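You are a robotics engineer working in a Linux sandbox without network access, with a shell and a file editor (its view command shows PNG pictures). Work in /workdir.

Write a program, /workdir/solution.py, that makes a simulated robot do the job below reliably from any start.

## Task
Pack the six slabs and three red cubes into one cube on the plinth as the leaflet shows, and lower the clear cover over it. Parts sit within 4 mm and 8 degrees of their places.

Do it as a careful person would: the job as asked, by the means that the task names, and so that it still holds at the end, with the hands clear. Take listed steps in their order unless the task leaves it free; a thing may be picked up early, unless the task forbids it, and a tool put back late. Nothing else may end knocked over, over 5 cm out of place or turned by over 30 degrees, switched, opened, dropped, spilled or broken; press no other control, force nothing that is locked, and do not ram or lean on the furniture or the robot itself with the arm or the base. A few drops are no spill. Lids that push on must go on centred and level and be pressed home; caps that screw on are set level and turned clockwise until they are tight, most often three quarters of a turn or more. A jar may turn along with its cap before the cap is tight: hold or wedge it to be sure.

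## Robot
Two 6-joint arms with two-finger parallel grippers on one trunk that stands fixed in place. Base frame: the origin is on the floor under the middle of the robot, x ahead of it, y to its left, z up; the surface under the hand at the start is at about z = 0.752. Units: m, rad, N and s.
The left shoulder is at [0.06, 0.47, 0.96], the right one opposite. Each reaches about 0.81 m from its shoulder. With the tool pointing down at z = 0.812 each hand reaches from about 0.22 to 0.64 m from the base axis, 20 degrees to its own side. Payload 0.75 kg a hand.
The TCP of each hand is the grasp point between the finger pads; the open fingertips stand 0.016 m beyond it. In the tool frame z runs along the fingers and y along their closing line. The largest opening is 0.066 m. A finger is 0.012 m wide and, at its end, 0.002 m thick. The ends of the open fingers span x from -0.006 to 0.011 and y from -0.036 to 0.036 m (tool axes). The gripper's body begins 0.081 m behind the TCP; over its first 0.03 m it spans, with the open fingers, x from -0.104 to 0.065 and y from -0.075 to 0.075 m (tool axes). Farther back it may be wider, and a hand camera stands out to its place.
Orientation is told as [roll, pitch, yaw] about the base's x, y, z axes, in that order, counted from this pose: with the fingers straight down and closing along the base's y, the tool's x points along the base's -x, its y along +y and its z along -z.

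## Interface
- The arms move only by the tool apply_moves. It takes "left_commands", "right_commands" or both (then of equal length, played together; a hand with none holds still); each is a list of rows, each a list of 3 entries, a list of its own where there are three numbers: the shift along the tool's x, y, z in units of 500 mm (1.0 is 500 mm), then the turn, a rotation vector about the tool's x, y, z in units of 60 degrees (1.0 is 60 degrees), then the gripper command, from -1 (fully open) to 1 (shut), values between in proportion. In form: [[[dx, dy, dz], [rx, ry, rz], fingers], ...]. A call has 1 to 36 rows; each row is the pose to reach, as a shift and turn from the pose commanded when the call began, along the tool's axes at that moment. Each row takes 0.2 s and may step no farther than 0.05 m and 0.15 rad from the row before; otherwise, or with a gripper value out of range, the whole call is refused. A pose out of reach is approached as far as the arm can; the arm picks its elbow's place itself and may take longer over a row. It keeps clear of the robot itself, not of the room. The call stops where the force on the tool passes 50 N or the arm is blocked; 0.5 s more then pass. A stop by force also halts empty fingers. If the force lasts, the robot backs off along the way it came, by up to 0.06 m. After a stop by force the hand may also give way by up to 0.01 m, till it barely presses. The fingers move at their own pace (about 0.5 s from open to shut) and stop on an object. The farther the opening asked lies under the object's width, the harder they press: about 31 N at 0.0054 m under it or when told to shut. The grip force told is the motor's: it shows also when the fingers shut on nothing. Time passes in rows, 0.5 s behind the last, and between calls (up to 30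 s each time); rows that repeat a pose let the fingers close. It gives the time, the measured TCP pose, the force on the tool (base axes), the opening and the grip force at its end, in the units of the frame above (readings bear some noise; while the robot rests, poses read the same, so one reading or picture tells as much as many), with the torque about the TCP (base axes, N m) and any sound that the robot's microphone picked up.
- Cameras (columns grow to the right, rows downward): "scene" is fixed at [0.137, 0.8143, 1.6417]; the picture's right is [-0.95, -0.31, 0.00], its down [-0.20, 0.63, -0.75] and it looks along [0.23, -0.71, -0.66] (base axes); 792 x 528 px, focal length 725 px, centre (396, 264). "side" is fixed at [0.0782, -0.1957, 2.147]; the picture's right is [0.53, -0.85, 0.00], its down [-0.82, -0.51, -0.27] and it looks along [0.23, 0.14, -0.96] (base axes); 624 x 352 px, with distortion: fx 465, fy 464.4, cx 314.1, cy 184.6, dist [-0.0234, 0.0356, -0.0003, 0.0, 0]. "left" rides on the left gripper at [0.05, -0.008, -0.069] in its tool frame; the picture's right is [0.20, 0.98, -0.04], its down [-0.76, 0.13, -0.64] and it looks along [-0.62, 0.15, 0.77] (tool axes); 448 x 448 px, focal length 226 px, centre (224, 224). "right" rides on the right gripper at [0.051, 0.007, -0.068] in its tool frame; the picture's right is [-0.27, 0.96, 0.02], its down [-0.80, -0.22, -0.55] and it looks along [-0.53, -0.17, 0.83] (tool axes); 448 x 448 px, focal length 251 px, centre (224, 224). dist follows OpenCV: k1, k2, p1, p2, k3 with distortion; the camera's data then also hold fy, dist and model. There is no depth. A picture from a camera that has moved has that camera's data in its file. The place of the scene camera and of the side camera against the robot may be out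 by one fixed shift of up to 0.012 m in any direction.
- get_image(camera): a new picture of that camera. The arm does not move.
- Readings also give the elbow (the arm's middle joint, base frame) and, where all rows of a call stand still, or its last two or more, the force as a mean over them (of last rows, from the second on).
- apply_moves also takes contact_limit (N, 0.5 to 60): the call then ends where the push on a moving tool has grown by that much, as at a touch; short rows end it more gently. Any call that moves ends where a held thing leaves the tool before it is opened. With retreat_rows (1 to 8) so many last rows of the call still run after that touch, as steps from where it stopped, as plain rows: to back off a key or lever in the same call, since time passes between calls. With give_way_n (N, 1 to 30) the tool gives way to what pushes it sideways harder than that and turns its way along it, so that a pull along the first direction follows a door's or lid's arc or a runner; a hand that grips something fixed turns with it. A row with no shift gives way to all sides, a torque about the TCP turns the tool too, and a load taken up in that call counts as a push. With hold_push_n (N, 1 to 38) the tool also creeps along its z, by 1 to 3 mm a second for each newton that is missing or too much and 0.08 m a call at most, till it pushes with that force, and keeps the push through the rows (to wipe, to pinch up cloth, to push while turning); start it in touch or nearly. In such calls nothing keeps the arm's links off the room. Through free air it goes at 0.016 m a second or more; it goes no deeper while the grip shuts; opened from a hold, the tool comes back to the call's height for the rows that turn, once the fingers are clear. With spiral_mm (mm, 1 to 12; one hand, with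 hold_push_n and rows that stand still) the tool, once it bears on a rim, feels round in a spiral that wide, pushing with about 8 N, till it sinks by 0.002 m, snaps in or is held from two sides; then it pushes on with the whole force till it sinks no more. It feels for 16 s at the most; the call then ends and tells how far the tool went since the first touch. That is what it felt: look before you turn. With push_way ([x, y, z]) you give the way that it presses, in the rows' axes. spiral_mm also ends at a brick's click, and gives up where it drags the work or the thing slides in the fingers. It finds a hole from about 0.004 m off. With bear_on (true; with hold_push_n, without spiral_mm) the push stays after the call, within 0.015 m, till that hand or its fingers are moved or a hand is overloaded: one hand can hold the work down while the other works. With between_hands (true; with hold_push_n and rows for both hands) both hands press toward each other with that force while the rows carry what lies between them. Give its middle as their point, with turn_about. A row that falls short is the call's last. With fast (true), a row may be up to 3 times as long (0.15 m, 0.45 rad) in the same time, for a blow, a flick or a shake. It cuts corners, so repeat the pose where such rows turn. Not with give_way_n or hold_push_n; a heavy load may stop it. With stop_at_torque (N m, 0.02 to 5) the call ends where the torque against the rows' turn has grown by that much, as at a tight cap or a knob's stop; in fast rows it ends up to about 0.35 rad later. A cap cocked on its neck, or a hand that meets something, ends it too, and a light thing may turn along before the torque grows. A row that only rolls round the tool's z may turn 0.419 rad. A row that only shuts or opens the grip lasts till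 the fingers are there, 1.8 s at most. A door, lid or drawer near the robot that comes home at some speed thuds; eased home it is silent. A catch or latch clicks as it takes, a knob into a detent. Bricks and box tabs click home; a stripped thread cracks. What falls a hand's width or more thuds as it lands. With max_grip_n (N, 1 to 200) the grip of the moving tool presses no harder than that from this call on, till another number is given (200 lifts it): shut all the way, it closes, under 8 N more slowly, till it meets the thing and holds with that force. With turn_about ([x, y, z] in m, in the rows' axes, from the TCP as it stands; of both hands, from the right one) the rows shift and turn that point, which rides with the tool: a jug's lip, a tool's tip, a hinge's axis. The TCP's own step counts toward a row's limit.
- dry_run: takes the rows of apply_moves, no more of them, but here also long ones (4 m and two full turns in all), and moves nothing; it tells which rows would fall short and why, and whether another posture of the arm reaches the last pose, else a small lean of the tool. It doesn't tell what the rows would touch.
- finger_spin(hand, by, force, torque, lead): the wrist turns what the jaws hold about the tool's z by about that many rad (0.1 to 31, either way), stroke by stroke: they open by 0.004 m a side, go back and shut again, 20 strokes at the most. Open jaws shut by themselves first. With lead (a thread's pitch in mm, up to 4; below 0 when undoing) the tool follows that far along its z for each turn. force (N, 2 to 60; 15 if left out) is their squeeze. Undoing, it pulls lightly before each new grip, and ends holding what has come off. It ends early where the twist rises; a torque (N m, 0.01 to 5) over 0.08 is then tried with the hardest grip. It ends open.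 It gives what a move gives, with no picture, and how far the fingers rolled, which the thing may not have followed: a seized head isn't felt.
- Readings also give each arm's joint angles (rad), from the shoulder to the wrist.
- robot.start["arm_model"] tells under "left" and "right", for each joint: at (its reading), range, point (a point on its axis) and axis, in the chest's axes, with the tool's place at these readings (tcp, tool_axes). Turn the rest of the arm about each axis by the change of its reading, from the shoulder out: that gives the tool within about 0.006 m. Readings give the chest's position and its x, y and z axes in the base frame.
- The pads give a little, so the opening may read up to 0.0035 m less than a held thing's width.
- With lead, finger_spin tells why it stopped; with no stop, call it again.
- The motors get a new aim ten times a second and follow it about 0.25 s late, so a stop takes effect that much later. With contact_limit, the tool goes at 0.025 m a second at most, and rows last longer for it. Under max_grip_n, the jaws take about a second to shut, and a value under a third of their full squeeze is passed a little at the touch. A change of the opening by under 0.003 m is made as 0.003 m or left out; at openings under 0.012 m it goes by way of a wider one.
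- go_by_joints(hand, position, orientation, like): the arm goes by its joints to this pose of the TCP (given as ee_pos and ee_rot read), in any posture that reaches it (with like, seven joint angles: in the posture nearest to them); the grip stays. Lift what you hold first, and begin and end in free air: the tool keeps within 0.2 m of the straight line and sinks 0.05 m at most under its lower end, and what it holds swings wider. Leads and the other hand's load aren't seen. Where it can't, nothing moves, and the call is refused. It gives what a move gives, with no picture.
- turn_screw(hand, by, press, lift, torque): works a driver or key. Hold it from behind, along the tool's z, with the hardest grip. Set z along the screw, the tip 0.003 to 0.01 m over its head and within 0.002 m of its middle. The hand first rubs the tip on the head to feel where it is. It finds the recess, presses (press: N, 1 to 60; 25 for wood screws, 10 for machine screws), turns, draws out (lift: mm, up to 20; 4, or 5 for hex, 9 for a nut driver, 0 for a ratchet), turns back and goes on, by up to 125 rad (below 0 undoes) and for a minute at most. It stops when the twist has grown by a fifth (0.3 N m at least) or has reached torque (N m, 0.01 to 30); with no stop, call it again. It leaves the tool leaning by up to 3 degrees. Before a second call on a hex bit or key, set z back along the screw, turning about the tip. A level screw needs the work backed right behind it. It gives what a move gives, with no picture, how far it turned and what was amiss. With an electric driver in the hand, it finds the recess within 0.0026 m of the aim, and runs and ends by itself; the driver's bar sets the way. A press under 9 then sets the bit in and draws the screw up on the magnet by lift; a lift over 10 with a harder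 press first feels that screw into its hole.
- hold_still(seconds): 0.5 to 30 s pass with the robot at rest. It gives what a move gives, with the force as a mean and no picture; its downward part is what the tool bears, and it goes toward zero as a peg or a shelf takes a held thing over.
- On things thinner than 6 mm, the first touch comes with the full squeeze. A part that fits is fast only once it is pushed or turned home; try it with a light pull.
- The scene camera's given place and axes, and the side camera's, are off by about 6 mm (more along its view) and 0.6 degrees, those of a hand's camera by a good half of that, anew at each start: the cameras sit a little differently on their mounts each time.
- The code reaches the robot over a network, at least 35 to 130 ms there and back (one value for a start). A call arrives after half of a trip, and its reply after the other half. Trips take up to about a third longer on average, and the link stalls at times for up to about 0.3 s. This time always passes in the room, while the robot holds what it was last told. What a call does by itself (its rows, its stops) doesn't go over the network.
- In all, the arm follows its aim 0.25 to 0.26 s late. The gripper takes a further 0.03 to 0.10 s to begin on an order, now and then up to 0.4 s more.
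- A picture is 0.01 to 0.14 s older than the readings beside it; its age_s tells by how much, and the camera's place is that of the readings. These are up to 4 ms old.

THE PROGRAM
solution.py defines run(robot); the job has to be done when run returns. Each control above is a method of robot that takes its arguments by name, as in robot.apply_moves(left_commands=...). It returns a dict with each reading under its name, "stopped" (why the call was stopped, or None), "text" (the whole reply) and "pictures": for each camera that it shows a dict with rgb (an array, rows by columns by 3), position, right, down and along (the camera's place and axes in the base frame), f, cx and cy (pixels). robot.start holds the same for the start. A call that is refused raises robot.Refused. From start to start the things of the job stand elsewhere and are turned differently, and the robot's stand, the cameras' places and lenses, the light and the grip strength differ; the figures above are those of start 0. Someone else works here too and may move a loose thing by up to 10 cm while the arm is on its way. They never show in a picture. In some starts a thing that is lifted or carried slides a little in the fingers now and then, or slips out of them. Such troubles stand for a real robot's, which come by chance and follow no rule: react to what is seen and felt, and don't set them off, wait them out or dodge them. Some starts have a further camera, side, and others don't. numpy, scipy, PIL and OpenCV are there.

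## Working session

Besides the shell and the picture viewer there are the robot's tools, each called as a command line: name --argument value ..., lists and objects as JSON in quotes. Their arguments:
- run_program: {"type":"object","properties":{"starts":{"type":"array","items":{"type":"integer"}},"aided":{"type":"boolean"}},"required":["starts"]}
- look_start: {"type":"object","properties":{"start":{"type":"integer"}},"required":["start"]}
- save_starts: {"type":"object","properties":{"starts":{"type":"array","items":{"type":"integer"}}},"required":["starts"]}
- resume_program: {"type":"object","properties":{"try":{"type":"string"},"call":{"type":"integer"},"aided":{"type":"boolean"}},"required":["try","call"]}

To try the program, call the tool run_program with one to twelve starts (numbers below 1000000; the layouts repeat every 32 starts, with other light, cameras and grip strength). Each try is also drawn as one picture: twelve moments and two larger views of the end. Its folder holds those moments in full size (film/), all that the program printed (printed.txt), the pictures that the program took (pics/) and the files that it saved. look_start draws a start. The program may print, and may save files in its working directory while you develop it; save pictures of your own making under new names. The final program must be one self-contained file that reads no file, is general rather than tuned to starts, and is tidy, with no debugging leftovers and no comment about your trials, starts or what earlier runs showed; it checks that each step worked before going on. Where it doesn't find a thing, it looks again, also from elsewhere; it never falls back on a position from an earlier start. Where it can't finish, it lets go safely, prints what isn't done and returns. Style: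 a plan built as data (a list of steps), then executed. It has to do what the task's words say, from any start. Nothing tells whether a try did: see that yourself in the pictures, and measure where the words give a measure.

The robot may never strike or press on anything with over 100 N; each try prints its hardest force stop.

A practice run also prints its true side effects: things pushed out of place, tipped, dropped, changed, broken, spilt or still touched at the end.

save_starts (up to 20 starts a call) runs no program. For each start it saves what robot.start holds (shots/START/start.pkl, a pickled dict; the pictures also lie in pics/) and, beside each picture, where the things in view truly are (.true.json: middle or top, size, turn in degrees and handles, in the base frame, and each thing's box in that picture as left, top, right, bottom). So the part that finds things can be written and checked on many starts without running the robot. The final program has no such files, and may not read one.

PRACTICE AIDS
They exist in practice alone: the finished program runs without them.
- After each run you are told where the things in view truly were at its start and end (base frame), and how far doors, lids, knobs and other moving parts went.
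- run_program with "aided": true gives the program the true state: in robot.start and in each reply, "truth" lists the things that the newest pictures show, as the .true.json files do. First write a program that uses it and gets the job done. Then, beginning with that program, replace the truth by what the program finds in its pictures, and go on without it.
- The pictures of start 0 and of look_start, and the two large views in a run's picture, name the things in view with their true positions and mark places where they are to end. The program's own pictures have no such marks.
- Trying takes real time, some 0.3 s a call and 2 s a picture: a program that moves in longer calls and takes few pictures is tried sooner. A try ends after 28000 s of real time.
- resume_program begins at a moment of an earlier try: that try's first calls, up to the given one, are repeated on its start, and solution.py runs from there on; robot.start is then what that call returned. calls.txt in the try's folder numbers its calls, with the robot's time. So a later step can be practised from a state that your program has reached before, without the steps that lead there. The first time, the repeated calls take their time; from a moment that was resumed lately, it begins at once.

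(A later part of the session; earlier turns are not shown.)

```bash
cd /workdir && wc -l src/*.py dev/*.py && cat runs/007_start0/trace.txt | tail -60
```

```text
  175 src/a_geometry.py
  214 src/b_belief.py
  361 src/c_vision.py
  135 src/d_arm.py
  421 src/e_job.py
   15 dev/a_ctrl.py
   16 dev/a_read.py
   19 dev/lib.py
    7 dev/show.py
   21 dev/t_rej.py
   20 dev/t_stats.py
   12 dev/t_stats2.py
   42 dev/t_survey.py
   80 dev/tail.py
   27 dev/x_ctrl.py
 1565 total
      miss [-0.2 -0.5 -0.5] [-0.1 -0.2 -0.1] held [-0.9 -0.4 23.1] [18.0 0.6]
   #66 c176 l k13 gr6/7 pl3/7 cr7/9 re6/9 re10/9
      miss [2.3 0.1 -0.8] [-0.2 -1.2 0.3] held [-1.2 -0.5 22.8] [19.4 0.7]
   #67 c178 l k13 gr6/9 pl3/9 cr7/9 re6/9 re10/9
      miss [2.0 0.5 -0.3] [-0.1 -0.8 0.4] held [-1.2 -0.5 22.9] [19.1 0.7]
   #68 c180 l k13 gr6/9 pl3/9 cr7/8 re6/9 re10/9
      miss [1.7 0.5 0.3] [-0.1 -0.6 0.6] held [-1.2 -0.5 22.9] [19.1 0.7]
   #69 c182 l k13 gr6/9 pl3/9 cr7/8 re6/9 re10/9
      miss [1.7 0.7 0.6] [0.2 -0.7 0.5] held [-1.2 -0.5 22.9] [19.1 0.8]
   #70 c184 l k13 gr6/7 pl3/9 cr7/8 re7/9 re10/9
      miss [1.7 0.6 0.6] [0.2 -0.9 0.5] held [-1.2 -0.5 22.8] [19.3 0.8]
   #71 c186 l k13 gr6/9 pl3/9 cr7/9 re6/9 re10/9
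      miss [1.5 0.2 -0.7] [0.0 0.3 0.3] held [-1.1 -0.5 23.1] [18.8 0.8]
   #72 c188 l k13 gr6/9 pl3/9 cr7/9 re6/9 re10/9
      miss [0.8 1.7 -0.4] [0.0 0.1 0.4] held [-1.2 -0.6 23.2] [18.9 0.9]
   #73 c195 l k13 gr7/9 pl5/8 cr4/9 re6/9 re10/9
   #74 c197 l k13 gr10/9 pl7/7 cr5/9 re5/9 re9/9 bo1/9
  PACKED green [-0.0 -0.2 -0.0] [-0.1 0.2 -0.1]
  TRUE [0.33, 0.004, 0.764] -95.0 cr[-0.1 -0.7 0.5] y0 t0 re[-0.9 -1.1 -0.1] y0 t0 re[0.7 -0.6 0.5] y0 t0 gr[-0.4 -0.5 0.2] y1 t0
STEP pack the blue part at cell (0, 1, 0) call 197 k 1.024
  grip left blue [428.4 254.4 787.9] lean 0 -0 w [48.8 62.8] cost 0.7
   #75 c199 l k13 bl10/9 bl10/9 gr6/9 gr1/9 pl6/8 co8/0 cr6/9 re6/8 re10/9 bo4/9 | bl10/9 bl10/9 gr6/9 gr1/9 pl6/8 cr6/9 re6/8 re10/9 bo4/9
   #76 c202 l k13 bl10/9 bl9/9 gr6/9 pl6/9 co8/0 cr6/9 re6/9 re10/9 bo3/9 | bl10/9 bl9/9 gr6/9 pl6/9 cr6/9 re6/9 re10/9 bo3/9
      miss [1.3 -1.4 -1.3] [0.1 0.3 0.2]
   #77 c204 l k13 bl8/9 bl6/9 gr6/9 pl6/9 co3/0 cr6/9 re6/9 re10/9 bo3/9 bo4/0 | bl8/9 bl6/9 gr6/9 pl6/9 cr6/9 re6/9 re10/9 bo3/9
      miss [2.1 -2.4 1.5] [-0.2 -0.1 -0.4]
   #78 c206 l k13 bl8/9 bl6/9 gr6/9 pl6/9 co4/0 cr6/9 re6/9 re10/9 bo3/9 bo4/1 | bl8/9 bl6/9 gr6/9 pl6/9 cr6/9 re6/9 re10/9 bo3/9
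      miss [1.4 -1.5 2.1] [-0.0 0.1 -0.3]
   #79 c208 l k13 bl8/9 bl6/9 gr6/9 pl6/9 co6/0 cr6/9 re6/9 re10/9 bo3/9 bo3/1 | bl8/9 bl6/9 gr6/9 pl6/9 cr6/9 re6/9 re10/9 bo3/9
      miss [-0.5 0.8 2.0] [0.2 0.7 -0.3]
  gripped [48.8 47.6]
   #80 c212 l k13 bl6/9 pl4/9 cr1/9 re8/9
   #81 c214 l k13 bl6/9 gr2/9 pl4/9 cr1/9 re7/9
      miss [0.1 -0.2 1.3] [-0.0 0.0 -0.1] held [4.6 -0.5 21.0] [0.6 1.3]
   #82 c216 l k13 bl6/9 bl2/0 gr6/8 pl3/9 re5/7 re4/9 | bl6/9 gr6/8 pl3/9 re5/7 re4/9
      miss [-0.6 0.6 0.2] [-0.6 -0.1 -0.3] held [4.6 -0.6 21.0] [0.7 1.2]
   #83 c218 l k13 bl6/9 bl2/0 gr4/9 pl4/8 re5/8 re2/3 | bl6/9 gr4/9 pl4/9 re5/8
      miss [1.2 -0.2 1.3] [0.2 0.3 0.1] held [4.6 -0.6 20.9] [0.7 1.2]
   #84 c220 l k13 bl6/9 bl2/0 gr4/9 pl4/9 cr0/0 re5/8 re2/3 | bl6/9 gr4/8 pl4/9 re5/8
      miss [1.2 -0.3 1.3] [0.3 0.3 0.1] held [4.6 -0.6 20.9] [0.7 1.2]
   #85 c222 l k13 bl6/9 bl2/0 gr4/9 pl4/9 cr1/0 re5/9 re2/4 | bl6/9 gr4/9 pl4/9 re5/9
      miss [0.7 0.3 1.2] [1.1 0.1 0.3] held [4.6 -0.6 21.0] [0.6 1.1]
   #86 c224 l k13 bl6/9 gr5/9 pl3/8 re5/8 re4/6
      miss [0.8 0.5 -1.1] [-0.2 0.0 0.2] held [4.5 -0.6 21.0] [0.8 1.1]
   #87 c231 l k13 bl10/9 bl5/9 gr8/9 pl6/9 cr5/9 re7/9 re7/6 bo3/9
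   #88 c233 l k13 bl10/9 gr8/9 gr10/9 pl7/8 cr3/9 re5/8 re6/6 bo3/9 bo1/9
  PACKED blue [0.1 -0.8 0.3] [-0.0 1.4 0.1]
  TRUE [0.33, 0.004, 0.764] -95.0 cr[0.9 -0.6 0.5] y0 t0 re[1.1 -0.9 -0.1] y1 t0 re[-0.3 -0.7 0.5] y0 t0 gr[0.7 -1.4 0.2] y0 t0 bl[0.6 -1.4 0.2] y0 t0
STEP pack the cream part at cell (0, 1, 2) call 233 k 1.025
Traceback (most recent call last):
  File "solution.py", line 1377, in run
    try: real_run(Spy(robot))
         ~~~~~~~~^^^^^^^^^^^^
  File "solution.py", line 1305, in run
    step.action(job, *step.details)
    ~~~~~~~~~~~^^^^^^^^^^^^^^^^^^^^
  File "solution.py", line 1256, in pack
    raise Setback("no way to take the part")
<run_path>.Setback: no way to take the part
```

```bash
cd /workdir && cat src/a_geometry.py src/b_belief.py
```

```text
"""Packs the block cube on its plinth as the leaflet shows and lowers the cover over it.

The hand cameras follow the edges of all things of the job, and one Kalman filter holds their
poses together with the errors of the arms. The plinth is drawn into easy reach of both hands,
packed step by step, covered and pushed back. Each step is looked at before the next begins.
"""
import itertools
from collections import namedtuple

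import cv2
import numpy as np
from scipy.linalg import block_diag
from scipy.spatial.transform import Rotation

MM = 0.001
DEG = np.pi / 180
X, Y, Z = np.eye(3)
FINGERS_DOWN = np.diag([-1.0, 1.0, -1.0])
inverse = np.linalg.inv
norm = np.linalg.norm


class Setback(Exception):
    """A move did not have the wanted result; the step may be tried again."""


# ---------------------------------------------------------------------------------- geometry

def rotation(vector):
    return cv2.Rodrigues(np.asarray(vector, float))[0]


def pose(position=(0, 0, 0), axes=np.eye(3)):
    matrix = np.eye(4)
    matrix[:3, :3], matrix[:3, 3] = axes, position
    return matrix


def carry(matrix, points):
    """Points given in a pose's own frame, in the frame that the pose is given in."""
    return np.asarray(points) @ matrix[:3, :3].T + matrix[:3, 3]


def moved(matrix, shift=(0, 0, 0), turn=(0, 0, 0)):
    """The pose shifted, and turned about its own origin."""
    return pose(matrix[:3, 3] + shift, rotation(turn) @ matrix[:3, :3])


def twist(start, end):
    """The shift and the turn, six numbers, that lead from one pose to another."""
    turn = Rotation.from_matrix(end[:3, :3] @ start[:3, :3].T).as_rotvec()
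    return np.r_[end[:3, 3] - start[:3, 3], turn]


def unit(vectors):
    return vectors / np.maximum(norm(vectors, axis=-1, keepdims=True), 1e-12)


def grid(*values):
    return np.stack(np.meshgrid(*values, indexing="ij"), -1).reshape(-1, len(values))


def box_distance(points, half):
    """Signed distance of points from a box about the origin."""
    beyond = np.abs(points) - half
    return norm(np.maximum(beyond, 0), axis=-1) + np.minimum(beyond.max(-1), 0)


# ------------------------------------------------------------------------------------ shapes
# The kit's proportions; its true size is one common factor, which is measured.

CELL = 24 * MM
PLAY = 0.2 * MM
PLINTH_HALF, PLINTH_HEIGHT = 55 * MM, 24 * MM
RECESS_HALF, RIM_HEIGHT = 36.4 * MM, 4 * MM
COVER_HALF, COVER_HEIGHT, COVER_TRIM = 41.6 * MM, 75.2 * MM, 4 * MM
KNOB_RADIUS, KNOB_TOP = 11.8 * MM, 101.2 * MM
BOARD_HALF, BOARD_BORDER = np.array([85, 98, 5.4]) * MM, 5 * MM
FINGERTIP, PAD_MIDDLE, PAD_HALF, WIDEST = 15.5 * MM, 3.7 * MM, 5 * MM, 66 * MM

LIGHT, DARK, RED, GREEN, BLUE, GOLD = CONTRAST_BITS = 1 << np.arange(6)
HUES = {"red": RED, "green": GREEN, "blue": BLUE, "cream": GOLD}

# An edge joins two faces, which leave it along "wing" and "other". "contrast" holds the ways in
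# which its first face may stand out. A faint edge counts only while its second face, which is
# "depth" wide, is seen broadly enough to part it from the next edge.
Edge = namedtuple("Edge", "start end wing other contrast bevel depth", defaults=(0, 1e3))
Shape = namedtuple("Shape", "edges solids half")


def shape(edges, solids, half):
    return Shape(Edge(*map(np.array, zip(*edges))), np.reshape(solids, (-1, 2, 3)), np.array(half))


def sides(half):
    """For each side of a rectangle: its outward direction and its two ends."""
    for out, along in ((X, Y), (Y, X), (-X, Y), (-Y, X)):
        yield out, (out - along) * half, (out + along) * half


def block_shape(colour, cells):
    half = np.array(cells) * CELL / 2 - PLAY * (X + Y)
    bright, up, bevel = HUES[colour] | LIGHT, half * Z, 0.5 * MM
    edges = []
    for out, a, b in sides(half):
        edges.append(Edge(a + up, b + up, -out, -Z, bright, bevel))
        edges.append(Edge(a - up, b - up, -out, Z, bright | DARK, bevel, 2 * half[2]))
    for corner in grid((-1, 1), (-1, 1), (0,)):
        edges.append(Edge(corner * half - up, corner * half + up, -corner * X, -corner * Y,
                          bright | DARK, bevel))
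    return shape(edges, [(np.zeros(3), half)], half)


def plinth_shape():
    half = np.array([PLINTH_HALF, PLINTH_HALF, PLINTH_HEIGHT / 2])
    top, floor, bevel = half * Z, (half[2] - RIM_HEIGHT) * Z, 0.7 * MM
    edges, solids = [], [(-RIM_HEIGHT / 2 * Z, half - RIM_HEIGHT / 2 * Z)]
    for (out, a, b), (_, c, d) in zip(sides(PLINTH_HALF), sides(RECESS_HALF)):
        edges.append(Edge(a + top, b + top, -out, -Z, LIGHT, bevel))
        edges.append(Edge(c + top, d + top, out, -Z, LIGHT, bevel))
        solids.append(((a + top + d + floor) / 2, np.abs(a + top - d - floor) / 2))
    return shape(edges, solids, half)


def board_shape():
    top, edges = BOARD_HALF * Z, []
    for (out, a, b), (_, c, d) in zip(sides(BOARD_HALF), sides(BOARD_HALF - BOARD_BORDER)):
        edges.append(Edge(a + top, b + top, -out, -Z, LIGHT, 0.7 * MM))
        edges.append(Edge(c + top, d + top, out, out, LIGHT))
    return shape(edges, [(np.zeros(3), BOARD_HALF)], BOARD_HALF)


def cover_shape():
    """The gold trim round the top; only the knob hides anything."""
    half = np.array([COVER_HALF, COVER_HALF, COVER_HEIGHT / 2])
    top, edges = half * Z, []
    for (out, a, b), (_, c, d) in zip(sides(COVER_HALF), sides(COVER_HALF - COVER_TRIM)):
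        edges.append(Edge(a + top, b + top, -out, -Z, GOLD | LIGHT))
        edges.append(Edge(c + top, d + top, out, out, GOLD | LIGHT))
    knob = np.array([KNOB_RADIUS, KNOB_RADIUS, (KNOB_TOP - COVER_HEIGHT) / 2])
    return shape(edges, [(top + knob * Z, knob)], half)


def finger_shape(opening):
    """The straight edges near the fingertips, in the tool's frame."""
    ends = np.array([(-0.9, 0, 16), (-14.8, 3.75, -24), (0, 0, 15.1), (8, 0, 15.1),
                     (8.8, 1, 16), (14.4, 13.5, -12)]) * MM
    edges = []
    for side in (-1, 1):
        a, b, c, d, e, f = ends * (1, side, 1) + (side * opening / 2 - 0.5 * MM) * Y
        edges += [Edge(a, b, X, X, DARK), Edge(c, d, -Z, -Z, DARK), Edge(e, f, -X, -X, DARK)]
    return shape(edges, [], np.zeros(3))


def finger_points(opening, side, depths):
    """Points on the surface of one finger, at these distances behind its tip."""
    across, out, depth = grid((-1, -0.5, 0, 0.5, 1), (0, 1), depths).T
    half_width = PAD_HALF + np.where(across > 0, 0.22, 0.35) * depth
    thickness = 1.5 * MM + 0.45 * depth
    return np.c_[PAD_MIDDLE + across * half_width, side * (opening / 2 + out * thickness),
                 FINGERTIP - depth]


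STANDING, LYING = (2, 1, 2), (2, 2, 1)
FORMS = {"board": [board_shape()], "plinth": [plinth_shape()], "cover": [cover_shape()],
         "red": [block_shape("red", (1, 1, 1))],
         "green": [block_shape("green", STANDING), block_shape("green", LYING)],
         "blue": [block_shape("blue", STANDING), block_shape("blue", LYING)],
         "cream": [block_shape("cream", LYING), block_shape("cream", STANDING)]}
KIT = {"blue": 2, "green": 2, "plinth": 1, "cover": 1, "cream": 2, "red": 3, "board": 2}
TABLE_GUESS = 0.752
ROBOT_PLATE = np.array([(0, 0, 0.7), (0.17, 0.7, 0.136)])
WORK_AREA = np.array([(0.2, -0.5), (0.72, 0.55)])


# ------------------------------------------------------------------------------------ belief

def spread(across, up, tilt, turn):
    """The covariance of a pose, from deviations in mm and degrees."""
    return np.diag([across * MM, across * MM, up * MM, tilt * DEG, tilt * DEG, turn * DEG]) ** 2


def screw_map(frame):
    """Takes a shift and turn in a frame's axes to a twist about the base's origin."""
    axes = frame[:3, :3]
    return np.block([[axes, np.cross(frame[:3, 3], axes.T).T], [0 * axes, axes]])


class Belief:
    """A Kalman filter over the errors of all uncertain values and frames."""

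    def __init__(self):
        self.items, self.cov = [], np.zeros((0, 0))

    def add(self, item, cov):
        start = len(self.cov)
        self.items.append(item)
        self.cov = block_diag(self.cov, cov)
        return slice(start, len(self.cov))

    def state(self):
        return [item.value for item in self.items], self.cov.copy()

    def restore(self, state):
        self.cov = state[1].copy()
        for item, value in zip(self.items, state[0]):
            item.value = value

    def correct(self, change):
        for item in self.items:
            item.correct(change[item.span])

    def solve(self, rows, misses, weights):
        """The change that these measurements ask for, and the covariance after them."""
        weighted = rows.T * weights
        cov = np.linalg.solve(np.eye(len(self.cov)) + self.cov @ (weighted @ rows), self.cov)
        return cov @ (weighted @ misses), (cov + cov.T) / 2


class Value:
    def __init__(self, belief, value, cov):
        self.belief, self.value = belief, value
        self.span = belief.add(self, cov)

    def correct(self, change):
        self.value = self.value + change

    def rows(self):
        return np.eye(len(self.belief.cov))[self.span]

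    def cov(self):
        return self.belief.cov[self.span, self.span]

    def widened(self, cov):
        """A covariance of this value as one of the whole state."""
        return self.rows().T @ cov @ self.rows()

    def loosen(self, cov):
        self.belief.cov += self.widened(cov)

    def reset(self, value, cov, memory=0.0):
        """Begins anew at this value; "memory" is the share of the old error that stays."""
        self.value = value
        self.belief.cov[self.span] *= memory
        self.belief.cov[:, self.span] *= memory
        self.loosen(cov)

    def pin(self, indices, misses, deviations):
        """Takes in that some entries are known to be off by these amounts."""
        change, self.belief.cov = self.belief.solve(
            self.rows()[indices], np.array(misses), np.array(deviations) ** -2.0)
        self.belief.correct(change)


class Frame(Value):
    """An uncertain pose within a parent frame."""

    def __init__(self, belief, parent, value, cov):
        super().__init__(belief, value, cov)
        self.parent = parent

    def correct(self, change):
        self.value = moved(self.value, change[:3], change[3:])

    def ground(self):
        return self.parent.place() if self.parent else np.eye(4)

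    def place(self):
        return self.ground() @ self.value

    def lever(self):
        return screw_map(self.ground() @ pose(self.value[:3, 3]))

    def motion(self):
        """How the frame moves with each entry of the filter's state."""
        return self.lever() @ self.rows() + (self.parent.motion() if self.parent else 0)

    def attach(self, parent):
        """From now on the frame moves with this parent."""
        relative = self.motion() - parent.motion()
        self.value, self.parent = inverse(parent.place()) @ self.place(), parent
        step = np.eye(len(self.belief.cov))
        step[self.span] = np.linalg.solve(self.lever(), relative)
        self.belief.cov = step @ self.belief.cov @ step.T


class Body(Frame):
    """A thing of the job. Its frame lies in its middle."""

    def __init__(self, kind, parent, form, size):
        super().__init__(parent.belief, parent, np.eye(4), np.zeros((6, 6)))
        self.kind, self.shape, self.size = kind, form, size
        self.known, self.level = False, kind in ("board", "plinth")

    def half(self):
        return self.shape.half * self.size.value

    def wander(self, amount):
        """The covariance of a move by about so many mm and degrees."""
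        return amount ** 2 * (spread(1, 0.02, 0.02, 0.8) if self.level else spread(1, 0.7, 1, 1.5))

    def upright(self, form):
        """Names the axes anew after the body was turned over into this shape."""
        turn = max(fitting_turns(self, form), key=lambda turn: self.place()[2, :3] @ turn[2])
        self.value, self.shape = self.value @ pose(axes=turn.T), form

    def corners(self):
        return grid((-1, 1), (-1, 1), (-1, 1)) * self.half()


class Linkage(Value):
    """An arm's six joints; the uncertain value is what their readings are off by."""

    JOINTS = [0, 1, 3, 4, 5, 6]

    def __init__(self, belief, start, side):
        super().__init__(belief, np.zeros(6), np.diag([0.6, 0.7, 1.0, 1.5, 2.0, 2.5]) ** 2 * DEG ** 2)
        model = start["arm_model"][side]
        chest = pose(start["chest position"], np.transpose(start["chest axes"]))
        self.zero, self.limits, points, axes = (
            np.array(model[name])[self.JOINTS] for name in ("at", "range", "point", "axis"))
        self.points, self.axes = carry(chest, points), unit(axes @ chest[:3, :3].T)
        self.tcp = chest @ pose(model["tcp"], Rotation.from_matrix(model["tool_axes"]).as_matrix().T)
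        self.angles = self.zero

    def forward(self, angles):
        """The tool's pose, and each joint's twist about the base's origin."""
        link, points, axes = np.eye(4), [], []
        for point, axis, turn in zip(self.points, self.axes, angles - self.zero):
            points.append(carry(link, point))
            axes.append(link[:3, :3] @ axis)
            turned = rotation(axis * turn)
            link = link @ pose(point - turned @ point, turned)
        return link @ self.tcp, np.c_[np.cross(points, axes), axes].T

    def backward(self, goal, angles):
        """The angles near the given ones that bring the tool to the goal, or None."""
        for _ in range(25):
            tool, screws = self.forward(angles)
            miss = twist(tool, goal)
            if norm(miss) < 1e-6:
                return angles
            step = np.linalg.solve(screws, screw_map(pose(tool[:3, 3])) @ miss)
            angles = angles + step * min(1, 0.5 / np.abs(step).max())
        return None

    def place(self):
        return self.forward(self.angles + self.value)[0]

    def motion(self):
        return self.forward(self.angles + self.value)[1] @ self.rows()


class Hand:
    """What is known of one hand: where its tool and its camera are and how wide it is open."""

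    SLACK = spread(1.2, 1.2, 0.5, 0.4)
    JITTER = spread(0.35, 0.35, 0.12, 0.12)

    def __init__(self, belief, start, side):
        self.side = side
        self.linkage = Linkage(belief, start, side)
        self.tool = Frame(belief, self.linkage, np.eye(4), self.SLACK)
        self.bracket = inverse(self.told(start)) @ camera_pose(start["pictures"][side])
        self.camera = Frame(belief, self.tool, self.bracket, spread(2.5, 2.5, 0.25, 0.25))
        self.opening = start[side + "_grip_width"]
        self.fingers = Body("fingers", self.tool, None, Value(belief, np.ones(3), np.zeros((3, 3))))

    def told(self, reading):
        """The tool's pose as a reading tells it."""
        axes = Rotation.from_euler("xyz", reading[self.side + "_ee_rot"]).as_matrix()
        return pose(reading[self.side + "_ee_pos"], axes @ FINGERS_DOWN)

    def follow(self, told, near=None):
        """Takes in a new told pose. The farther the arm went, the more its slack has changed."""
        angles = self.linkage.backward(told, self.linkage.angles if near is None else near)
        travel = norm((angles - self.linkage.angles) * (5, 5, 4, 2, 2, 1.2))
        memory = np.exp(-travel)
        slack = memory * twist(np.eye(4), self.tool.value)
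        self.tool.reset(moved(np.eye(4), slack[:3], slack[3:]),
                        (1 - memory ** 2) * self.SLACK + min(1, 0.1 + 30 * travel) * self.JITTER, memory)
        self.linkage.angles = angles


def camera_pose(picture):
    axes = np.transpose([picture["right"], picture["down"], picture["along"]])
    return pose(picture["position"], Rotation.from_matrix(axes).as_matrix())
```

```bash
cd /workdir && cat src/c_vision.py
```

```text
# ------------------------------------------------------------------------------------ vision

# For each contrast bit, the mix of the logarithms of red, green and blue that shows it.
MIXES = np.float32([(0.2, 0.2, 0.2), (-0.2, -0.2, -0.2), (1, -0.9, 0), (-0.6, 1.1, -0.4),
                    (-0.6, 0.1, 0.6), (0, 0.7, -0.6)])
HALF_SURE = 0.025
DIRECTIONS = 12
SIGHT = 0.35
SLIP = np.diag([0.7 * MM, 0.1 * MM, 0.7 * MM, 0.2 * DEG, 1.2 * DEG, 0.2 * DEG]) ** 2

# Limits of hue (degrees), saturation and brightness for the upper face of each kind of thing.
COLOURS = {"red": ((-20, 0.27, 0.42), (20, 1, 1)), "green": ((70, 0.13, 0.3), (160, 1, 1)),
           "blue": ((190, 0.17, 0.4), (232, 1, 1)), "cream": ((10, 0, 0.55), (100, 0.5, 1)),
           "plinth": ((5, 0.3, 0.27), (45, 0.8, 1)), "cover": ((5, 0.3, 0.45), (45, 0.85, 1)),
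           "board": ((225, 0.08, 0.12), (340, 0.6, 0.8))}

# What a new find must reach: the share of its edges in sight, the share of those that the picture
# bears out, the number of such edges, and the share of its upper face that has its colour.
PROOF = {"board": (0.5, 0.8, 8, 0.45), "plinth": (0.75, 0.8, 6, 0.6), "cover": (0.7, 0.8, 6, 0.8),
         "block": (0.8, 0.87, 4, 0.8)}

Samples = namedtuple("Samples", "points normals contrast owner edge")
Match = namedtuple("Match", "share found edges")


def edge_sight(form, size, eyes):
    """For eyes in a shape's frame and each edge: if it shows, its normal, its shift by the bevel.

    The normal stands on the plane through the eye and the edge, toward the edge's first face.
    """
    edges = form.edges
    along = unit(edges.end - edges.start)
    rays = (edges.start + edges.end) / 2 * size - eyes[..., None, :]
    normals = unit(np.cross(along, rays))
    first, second = (normals * edges.wing).sum(-1), (normals * edges.other).sum(-1)
    outline = first * second > 0
    crease = ((rays * (edges.wing + edges.other)).sum(-1) > 0) & (along[:, 2] == 0)
    shows = (outline | crease) & (abs(second) * edges.depth > 0.018 * norm(rays, axis=-1))
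    outer = np.where((abs(first) < abs(second))[..., None], edges.wing, edges.other)
    offsets = np.where(outline[..., None], outer, (edges.wing + edges.other) / 2)
    return shows, normals * np.sign(first)[..., None], offsets * edges.bevel[:, None]


class View:
    """One picture of a hand camera."""

    def __init__(self, picture, hand):
        self.hand, self.camera = hand, hand.camera
        self.focal, self.centre = picture["f"], np.array([picture["cx"], picture["cy"]]) - 0.5
        self.colours = cv2.GaussianBlur(np.float32(picture["rgb"]), (0, 0), 0.7)
        self.logs = np.log(self.colours + 20)
        self.hsv = cv2.cvtColor(cv2.GaussianBlur(self.colours / 255, (0, 0), 1), cv2.COLOR_RGB2HSV)
        self.hsv[..., 0] = (self.hsv[..., 0] + 20) % 360 - 20
        slopes = np.array([[cv2.Sobel(self.logs @ mix, -1, *order) / 8 for order in ((1, 0), (0, 1))]
                           for mix in MIXES])
        steepness = norm(slopes, axis=1, keepdims=True)
        self.slopes = slopes * steepness / (steepness ** 2 + HALF_SURE ** 2)
        self.maps = {}
        fingers = [carry(hand.tool.place(), finger_points(hand.opening, side, (0, 0.065)))
                   for side in (-1, 1)]
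        self.free = 1 - self.paint(fingers, 5)

    def eye(self):
        return self.camera.place()[:3, 3]

    def project(self, points):
        local = carry(inverse(self.camera.place()), points)
        return local[..., :2] * self.focal / np.maximum(local[..., 2:], 0.005) + self.centre

    def land(self, pixels, height):
        """Where the rays through pixels meet a level plane; flat and long rays are left out."""
        rays = np.c_[pixels - self.centre, np.full(len(pixels), self.focal)]
        rays = unit(rays) @ self.camera.place()[:3, :3].T
        drop = self.eye()[2] - height
        rays = rays[-rays[:, 2] > max(0.55, drop / SIGHT)]
        return self.eye() - rays * drop / rays[:, 2:]

    def paint(self, hulls, margin):
        """A mask of the convex hulls of these sets of points."""
        mask = np.zeros(self.logs.shape[:2], np.float32)
        for points in hulls:
            cv2.fillConvexPoly(mask, cv2.convexHull(np.int32(self.project(points).round())), 1)
        return cv2.dilate(mask, np.ones((2 * margin + 1,) * 2))

    def coloured(self, kind):
        low, high = COLOURS[kind]
        return np.float32(cv2.inRange(self.hsv, np.float32(low), np.float32(high) + 0.01) > 0) * self.free

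    @staticmethod
    def read(image, pixels):
        """The image's values at an array of places; 0 outside."""
        places = np.float32(pixels).reshape(-1, 2)
        padded = np.resize(places, (len(places) // 1024 + 1, 1024, 2))
        values = cv2.remap(image, padded, None, cv2.INTER_LINEAR).reshape((-1,) + image.shape[2:])
        return values[:len(places)].reshape(pixels.shape[:-1] + image.shape[2:])

    def edge_map(self, contrast, direction, blur):
        """How much each pixel's neighbourhood looks like an edge of this kind."""
        if (contrast, direction) not in self.maps:
            angle = np.float32(2 * np.pi * direction / DIRECTIONS)
            rise = np.max([slope[0] * np.cos(angle) + slope[1] * np.sin(angle)
                           for slope, bit in zip(self.slopes, CONTRAST_BITS) if contrast & bit], 0)
            rise = np.square(np.square(np.maximum(rise, 0)))
            self.maps[contrast, direction] = rise if contrast == DARK else rise * self.free
        if (contrast, direction, blur) not in self.maps:
            self.maps[contrast, direction, blur] = cv2.GaussianBlur(self.maps[contrast, direction], (0, 0), blur)
        return self.maps[contrast, direction, blur]

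    def likeness(self, points, normals, contrast, blur):
        """For each edge, how well the picture agrees with it at each of its points."""
        across = normals @ self.camera.place()[:3, :2]
        turns = np.arctan2(across[:, 1], across[:, 0]) / (2 * np.pi)
        keys = contrast * DIRECTIONS + np.int32(np.round(turns * DIRECTIONS)) % DIRECTIONS
        pixels, scores = self.project(points), np.zeros(points.shape[:2])
        for key in np.unique(keys):
            scores[keys == key] = self.read(self.edge_map(*divmod(key, DIRECTIONS), blur), pixels[keys == key])
        return scores

    def measure(self, samples, reach):
        """For each sample: how many pixels off its edge lies, how sure that is, pixels per metre."""
        camera = self.camera.place()
        across = samples.normals @ camera[:3, :2]
        gain = self.focal / norm(across, axis=1) / carry(inverse(camera), samples.points)[:, 2]
        across = unit(across)[:, None]
        steps = np.arange(-reach - 1, reach + 1.1, 0.5)
        line = self.project(samples.points)[:, None] + across * steps[:, None]
        along = across[..., ::-1] * (1, -1)
        profile = np.mean([self.read(self.colours, line + along * k) for k in (-1.5, 0, 1.5)], 0)
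        rise = np.log((profile[:, 3:-1] + 20) / (profile[:, 1:-3] + 20))
        rise = np.maximum(rise @ MIXES.T * (samples.contrast[:, None, None] & CONTRAST_BITS > 0), 0).max(2)
        steep = norm(profile[:, 2:] - profile[:, :-2], axis=2)
        before, peak, after = steep[:, :-2], steep[:, 1:-1], steep[:, 2:]
        rise = rise * ((peak >= before) & (peak > after) & (peak > 2))
        places = steps[2:-2] + 0.25 * (after - before) / np.maximum(2 * peak - before - after, 1e-3)
        best = np.arange(len(rise)), (rise * np.exp(-(steps[2:-2] / reach) ** 2)).argmax(1)
        sure = rise[best] ** 4 / (rise[best] ** 4 + HALF_SURE ** 4)
        return np.clip(places[best], -reach, reach), sure, gain


class Scene:
    """The things of the job, as the hand cameras have seen them."""

    def __init__(self, belief):
        self.belief, self.random = belief, np.random.default_rng(0)
        self.thorough = False
        self.table = Frame(belief, None, pose(TABLE_GUESS * Z), spread(0, 8, 0, 0))
        self.size = Value(belief, np.ones(3), np.full((3, 3), 0.04 ** 2))
        board_size = Value(belief, np.ones(3), np.diag([0.05, 0.05, 0]) ** 2)
        self.bodies = [Body(kind, self.table, FORMS[kind][0], board_size if kind == "board" else self.size)
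                       for kind, count in KIT.items() for _ in range(count)]

    def known(self, *kinds):
        return [body for body in self.bodies if body.known and (body.kind in kinds or not kinds)]

    def sample(self, view, bodies):
        """Points on the edges of these bodies that nothing hides, and each body's share in sight."""
        eye, parts = view.eye(), []
        for owner, body in enumerate(bodies):
            place, size, edges = body.place(), body.size.value, body.shape.edges
            shows, normals, offsets = edge_sight(body.shape, size, carry(inverse(place), eye))
            starts, ends = (carry(place, points * size + offsets) for points in edges[:2])
            lengths = norm(unit(starts - eye) - unit(ends - eye), axis=1) * view.focal
            counts = np.minimum(np.int32(lengths / 4), 30) * shows
            edge = np.repeat(np.arange(len(counts)), counts)
            part = (np.arange(len(edge)) - (np.cumsum(counts) - counts)[edge] + 1) / (counts[edge] + 1)
            parts.append((starts[edge] + (ends - starts)[edge] * part[:, None], normals[edge] @ place[:3, :3].T,
                          edges.contrast[edge], np.full(len(edge), owner), 100 * owner + edge))
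        points, normals, contrast, owner, edge = map(np.concatenate, zip(*parts))
        pixels = view.project(points)
        shown = (abs(pixels - view.centre) < view.centre - 6).all(1)
        shown &= (contrast == DARK) | (view.read(view.free, pixels) > 0.99) & ~self.hidden(eye, points, bodies)
        total = np.maximum(np.bincount(owner, minlength=len(bodies)), 1)
        return (Samples(*(column[shown] for column in (points, normals, contrast, owner, edge))),
                np.bincount(owner[shown], minlength=len(bodies)) / total)

    def hidden(self, eye, points, bodies):
        """Which of the points lie behind a solid."""
        hidden = np.zeros(len(points), bool)
        for body in set(bodies + self.known()):
            inward = inverse(body.place())
            origin, rays = carry(inward, eye), (points - eye) @ inward[:3, :3].T + 1e-12
            for middle, half in body.shape.solids * body.size.value:
                near, far = ((middle - origin + sign * np.sign(rays) * (half - 0.8 * MM)) / rays for sign in (-1, 1))
                hidden |= (near.max(1) < np.minimum(far.min(1), 0.99)) & (far.min(1) > 0)
        return hidden

    def leverage(self, view, bodies, samples):
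        """How each sample moves against the camera with each entry of the filter's state."""
        slopes, camera = np.zeros(samples.points.shape + (len(self.belief.cov),)), view.camera.motion()
        for owner, body in enumerate(bodies):
            own, place, motion = samples.owner == owner, body.place(), body.motion() - camera
            points = samples.points[own]
            growth = place[:3, :3] * (carry(inverse(place), points) / body.size.value)[:, None]
            slopes[own] = (motion[:3] + np.cross(points[:, None], np.eye(3)) @ motion[3:]
                           + growth @ body.size.rows())
        return slopes

    def align(self, view, bodies, cov):
        """Moves the belief, within a covariance, to where the bodies' edges suit the picture best.

        Random trials are drawn along the directions that show most, then narrowed to the best.
        """
        change, (variances, axes) = np.zeros(len(cov)), np.linalg.eigh(cov)
        basis = axes * np.sqrt(np.maximum(variances, 0))
        for _ in range(9):
            samples = self.sample(view, bodies)[0]
            samples = Samples(*(column[::len(column) // 300 + 1] for column in samples))
            if len(samples.points) < 10:
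                break
            slopes = self.leverage(view, bodies, samples)
            gain = view.focal / norm(samples.points - view.eye(), axis=1) / np.sqrt(len(slopes))
            _, sizes, modes = np.linalg.svd(np.einsum("n,ni,nij->nj", gain, samples.normals, slopes) @ basis, False)
            if norm(sizes) < 0.8:
                break
            basis = basis @ modes[:9].T
            trials = self.random.standard_normal((9, 700))
            points = samples.points[:, None] + (slopes @ basis @ trials).transpose(0, 2, 1)
            blur = 6 if norm(sizes) > 7 else 3 if norm(sizes) > 2.5 else 1.2
            scores = view.likeness(points, samples.normals, samples.contrast, blur).sum(0)
            best = trials[:, np.argsort(-scores)[:25]]
            self.belief.correct(basis @ best.mean(1))
            change += basis @ best.mean(1)
            basis = basis @ np.linalg.cholesky(np.cov(best) + 0.1 * np.eye(9))
        return change

    def match(self, view, bodies, cov=None):
        """Fits the belief to the bodies' edges in a view and tells how well each was found."""
        before = self.belief.state()
        change = self.align(view, bodies, before[1] if cov is None else cov)
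        for reach in (5, 4, 3, 2.5, 2.5):
            samples, shares = self.sample(view, bodies)
            if len(samples.points) < 8:
                self.belief.restore(before)
                return [Match(0, 0, 0)] * len(bodies)
            misses, sure, gain = view.measure(samples, reach)
            rows = np.einsum("n,ni,nij->nj", gain, samples.normals, self.leverage(view, bodies, samples))
            left = misses
            for _ in range(3):
                weights = sure / (1 + (2.5 * left / reach) ** 2) ** 2 / (0.4 + 0.1 * np.bincount(samples.edge)[samples.edge])
                target, after = self.belief.solve(rows, misses + rows @ change, weights)
                left = misses - rows @ (target - change)
            self.belief.correct(target - change)
            change = target
        self.belief.cov = after
        hits, matches = sure * (abs(left) < 1.5), []
        for owner, share in enumerate(shares):
            own = samples.owner == owner
            edges = sum(hits[samples.edge == edge].mean() > 0.5 for edge in set(samples.edge[own]))
            matches.append(Match(share, hits[own].mean(), edges) if own.sum() >= 8 else Match(0, 0, 0))
        return matches

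    def fill(self, view, kind, form, size, places):
        """For each pose, the share of the upper face that shows the kind's colour."""
        probes = np.c_[grid(*[np.linspace(-0.7, 0.7, 4)] * 2), np.ones(16)] * form.half
        if kind == "cover":
            probes = probes / form.half * form.solids[0, 1] * (0.7, 0.7, 1) + form.solids[0, 0]
        points = (probes * size) @ places[:, :3, :3].transpose(0, 2, 1) + places[:, None, :3, 3]
        return view.read(view.coloured(kind), view.project(points)).mean(1)

    def guesses(self, view, body):
        """Likely shapes and poses of a body in a view, from its colour and its edges."""
        taken = view.paint([carry(other.place(), other.corners()) for other in self.known()
                            if other.kind == body.kind or other.kind not in ("board", "cover", "plinth")], 0)
        mask = cv2.erode(view.coloured(body.kind) * (1 - taken), np.ones((5, 5)))
        pixels, size, found = np.argwhere(mask[::2, ::2])[:, ::-1] * 2.0, body.size.value, []
        for form in FORMS[body.kind][:None if self.thorough else 1]:
            foot = self.table.place()[2, 3] + (0 if body.kind in ("board", "plinth") else 9 * MM)
            step = 2.5 * MM + form.half.max() / 30
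            spots = view.land(pixels, foot + (form.solids.sum(1)[:, 2].max() + form.half[2]) * size[2])[:, :2]
            spots = spots[((spots > WORK_AREA[0]) & (spots < WORK_AREA[1])).all(1)]
            spots = np.unique(np.round(spots / step), axis=0) * step
            if not len(spots):
                continue
            span = 90 if form.half[0] == form.half[1] else 180
            yaws = np.arange(0, span * DEG, 1.2 * step / form.half.max())
            places = np.tile([pose((foot + form.half[2] * size[2]) * Z, rotation(yaw * Z)) for yaw in yaws], (len(spots), 1, 1))
            places[:, :2, 3] = np.repeat(spots, len(yaws), 0)
            fills = self.fill(view, body.kind, form, size, places)
            keep = np.argsort(-fills)[:8000]
            places, fills, turns = places[keep], fills[keep], yaws[keep % len(yaws)]
            back = places[:, :3, :3].transpose(0, 2, 1)
            shows, normals, _ = edge_sight(form, size, (back @ (view.eye() - places[:, :3, 3])[..., None])[..., 0])
            index, edge = np.nonzero(shows)
            points = np.linspace(form.edges.start, form.edges.end, 9, axis=1)[:, 1::2] * size
            likeness = view.likeness(points[edge] @ back[index] + places[index, None, :3, 3], (normals @ back)[shows],
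                                     form.edges.contrast[edge], 6 if body.kind == "board" else 3)
            scores = np.bincount(index, likeness.sum(1)) * fills
            for _ in range(5):
                best = scores.argmax()
                found.append((scores[best], form, places[best]))
                near = norm(places[:, :3, 3] - places[best, :3, 3], axis=1) < 0.5 * form.half.max()
                scores[near & (np.cos((turns - turns[best]) * 360 / span) > 0.5)] = 0
        return [guess[1:] for guess in sorted(found, key=lambda guess: -guess[0])[:6] if guess[0] > 0]

    def find(self, view, body):
        """Looks for a body whose place is not known."""
        before, results = self.belief.state(), []
        level = body.kind in ("board", "plinth")
        body.parent = self.table
        for form, place in self.guesses(view, body):
            body.shape = form
            body.reset(inverse(self.table.place()) @ place, spread(100, 0.6, 0.1, 60) if level else spread(100, 6, 6, 60))
            near = spread(3, 0.1, 0.1, 3) if level else spread(2, 3, 6, 6)
            match, = self.match(view, [body], body.widened(near) + body.size.widened(body.size.cov()))
            fill = self.fill(view, body.kind, form, body.size.value, body.place()[None])[0]
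            trace("find", view, body, match, fill)
            if np.all(np.array([*match, fill]) >= PROOF.get(body.kind, PROOF["block"])):
                results.append((match.found + 0.3 * match.share, form, self.belief.state()))
            self.belief.restore(before)
        if results:
            _, body.shape, state = max(results, key=lambda result: result[0])
            self.belief.restore(state)
            body.known = True
        return body.known

    def track(self, view):
        """Follows all known bodies in a view, looks for the others, and returns those seen."""
        for body in self.known():
            body.loosen(SLIP if body.parent is view.hand.tool else body.wander(0.1))
        before, seen = self.belief.state(), self.known()
        while seen:
            matches = self.match(view, seen)
            trace("track", view, seen, matches)
            sound = all(match.found > 0.55 or not match.share for match in matches)
            seen = [body for body, match in zip(seen, matches) if match.found > 0.55]
            if sound:
                break
            self.belief.restore(before)
        for body in sorted(self.known(), key=lambda body: body.kind != "plinth"):
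            share = self.sample(view, [body])[1][0]
            if body not in seen and share > 0.3 and norm(body.place()[:3, 3] - view.eye()) < SIGHT:
                before = self.belief.state()
                body.loosen(body.wander(4))
                match, = self.match(view, [body])
                trace("again", view, body, match)
                if match.found > 0.72 and match.edges >= 3:
                    seen.append(body)
                else:
                    self.belief.restore(before)
                    body.known = share < 0.6 or body.parent is view.hand.tool
        for kind in KIT:
            for body in self.bodies:
                if body.kind == kind and not body.known:
                    if not self.find(view, body):
                        break
                    seen.append(body)
        return seen

    def clearance(self, points, ignore=()):
        """How far points are from the nearest known body; the least over the last axis."""
        least = box_distance(points - ROBOT_PLATE[0], ROBOT_PLATE[1])
        for body in self.known():
            if body not in ignore:
                local = carry(inverse(body.place()), points)
                for middle, half in body.shape.solids * body.size.value:
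                    least = np.minimum(least, box_distance(local - middle, half))
                if body.kind == "cover":
                    least = np.minimum(least, box_distance(local, body.half()))
        return least.min(-1)
```

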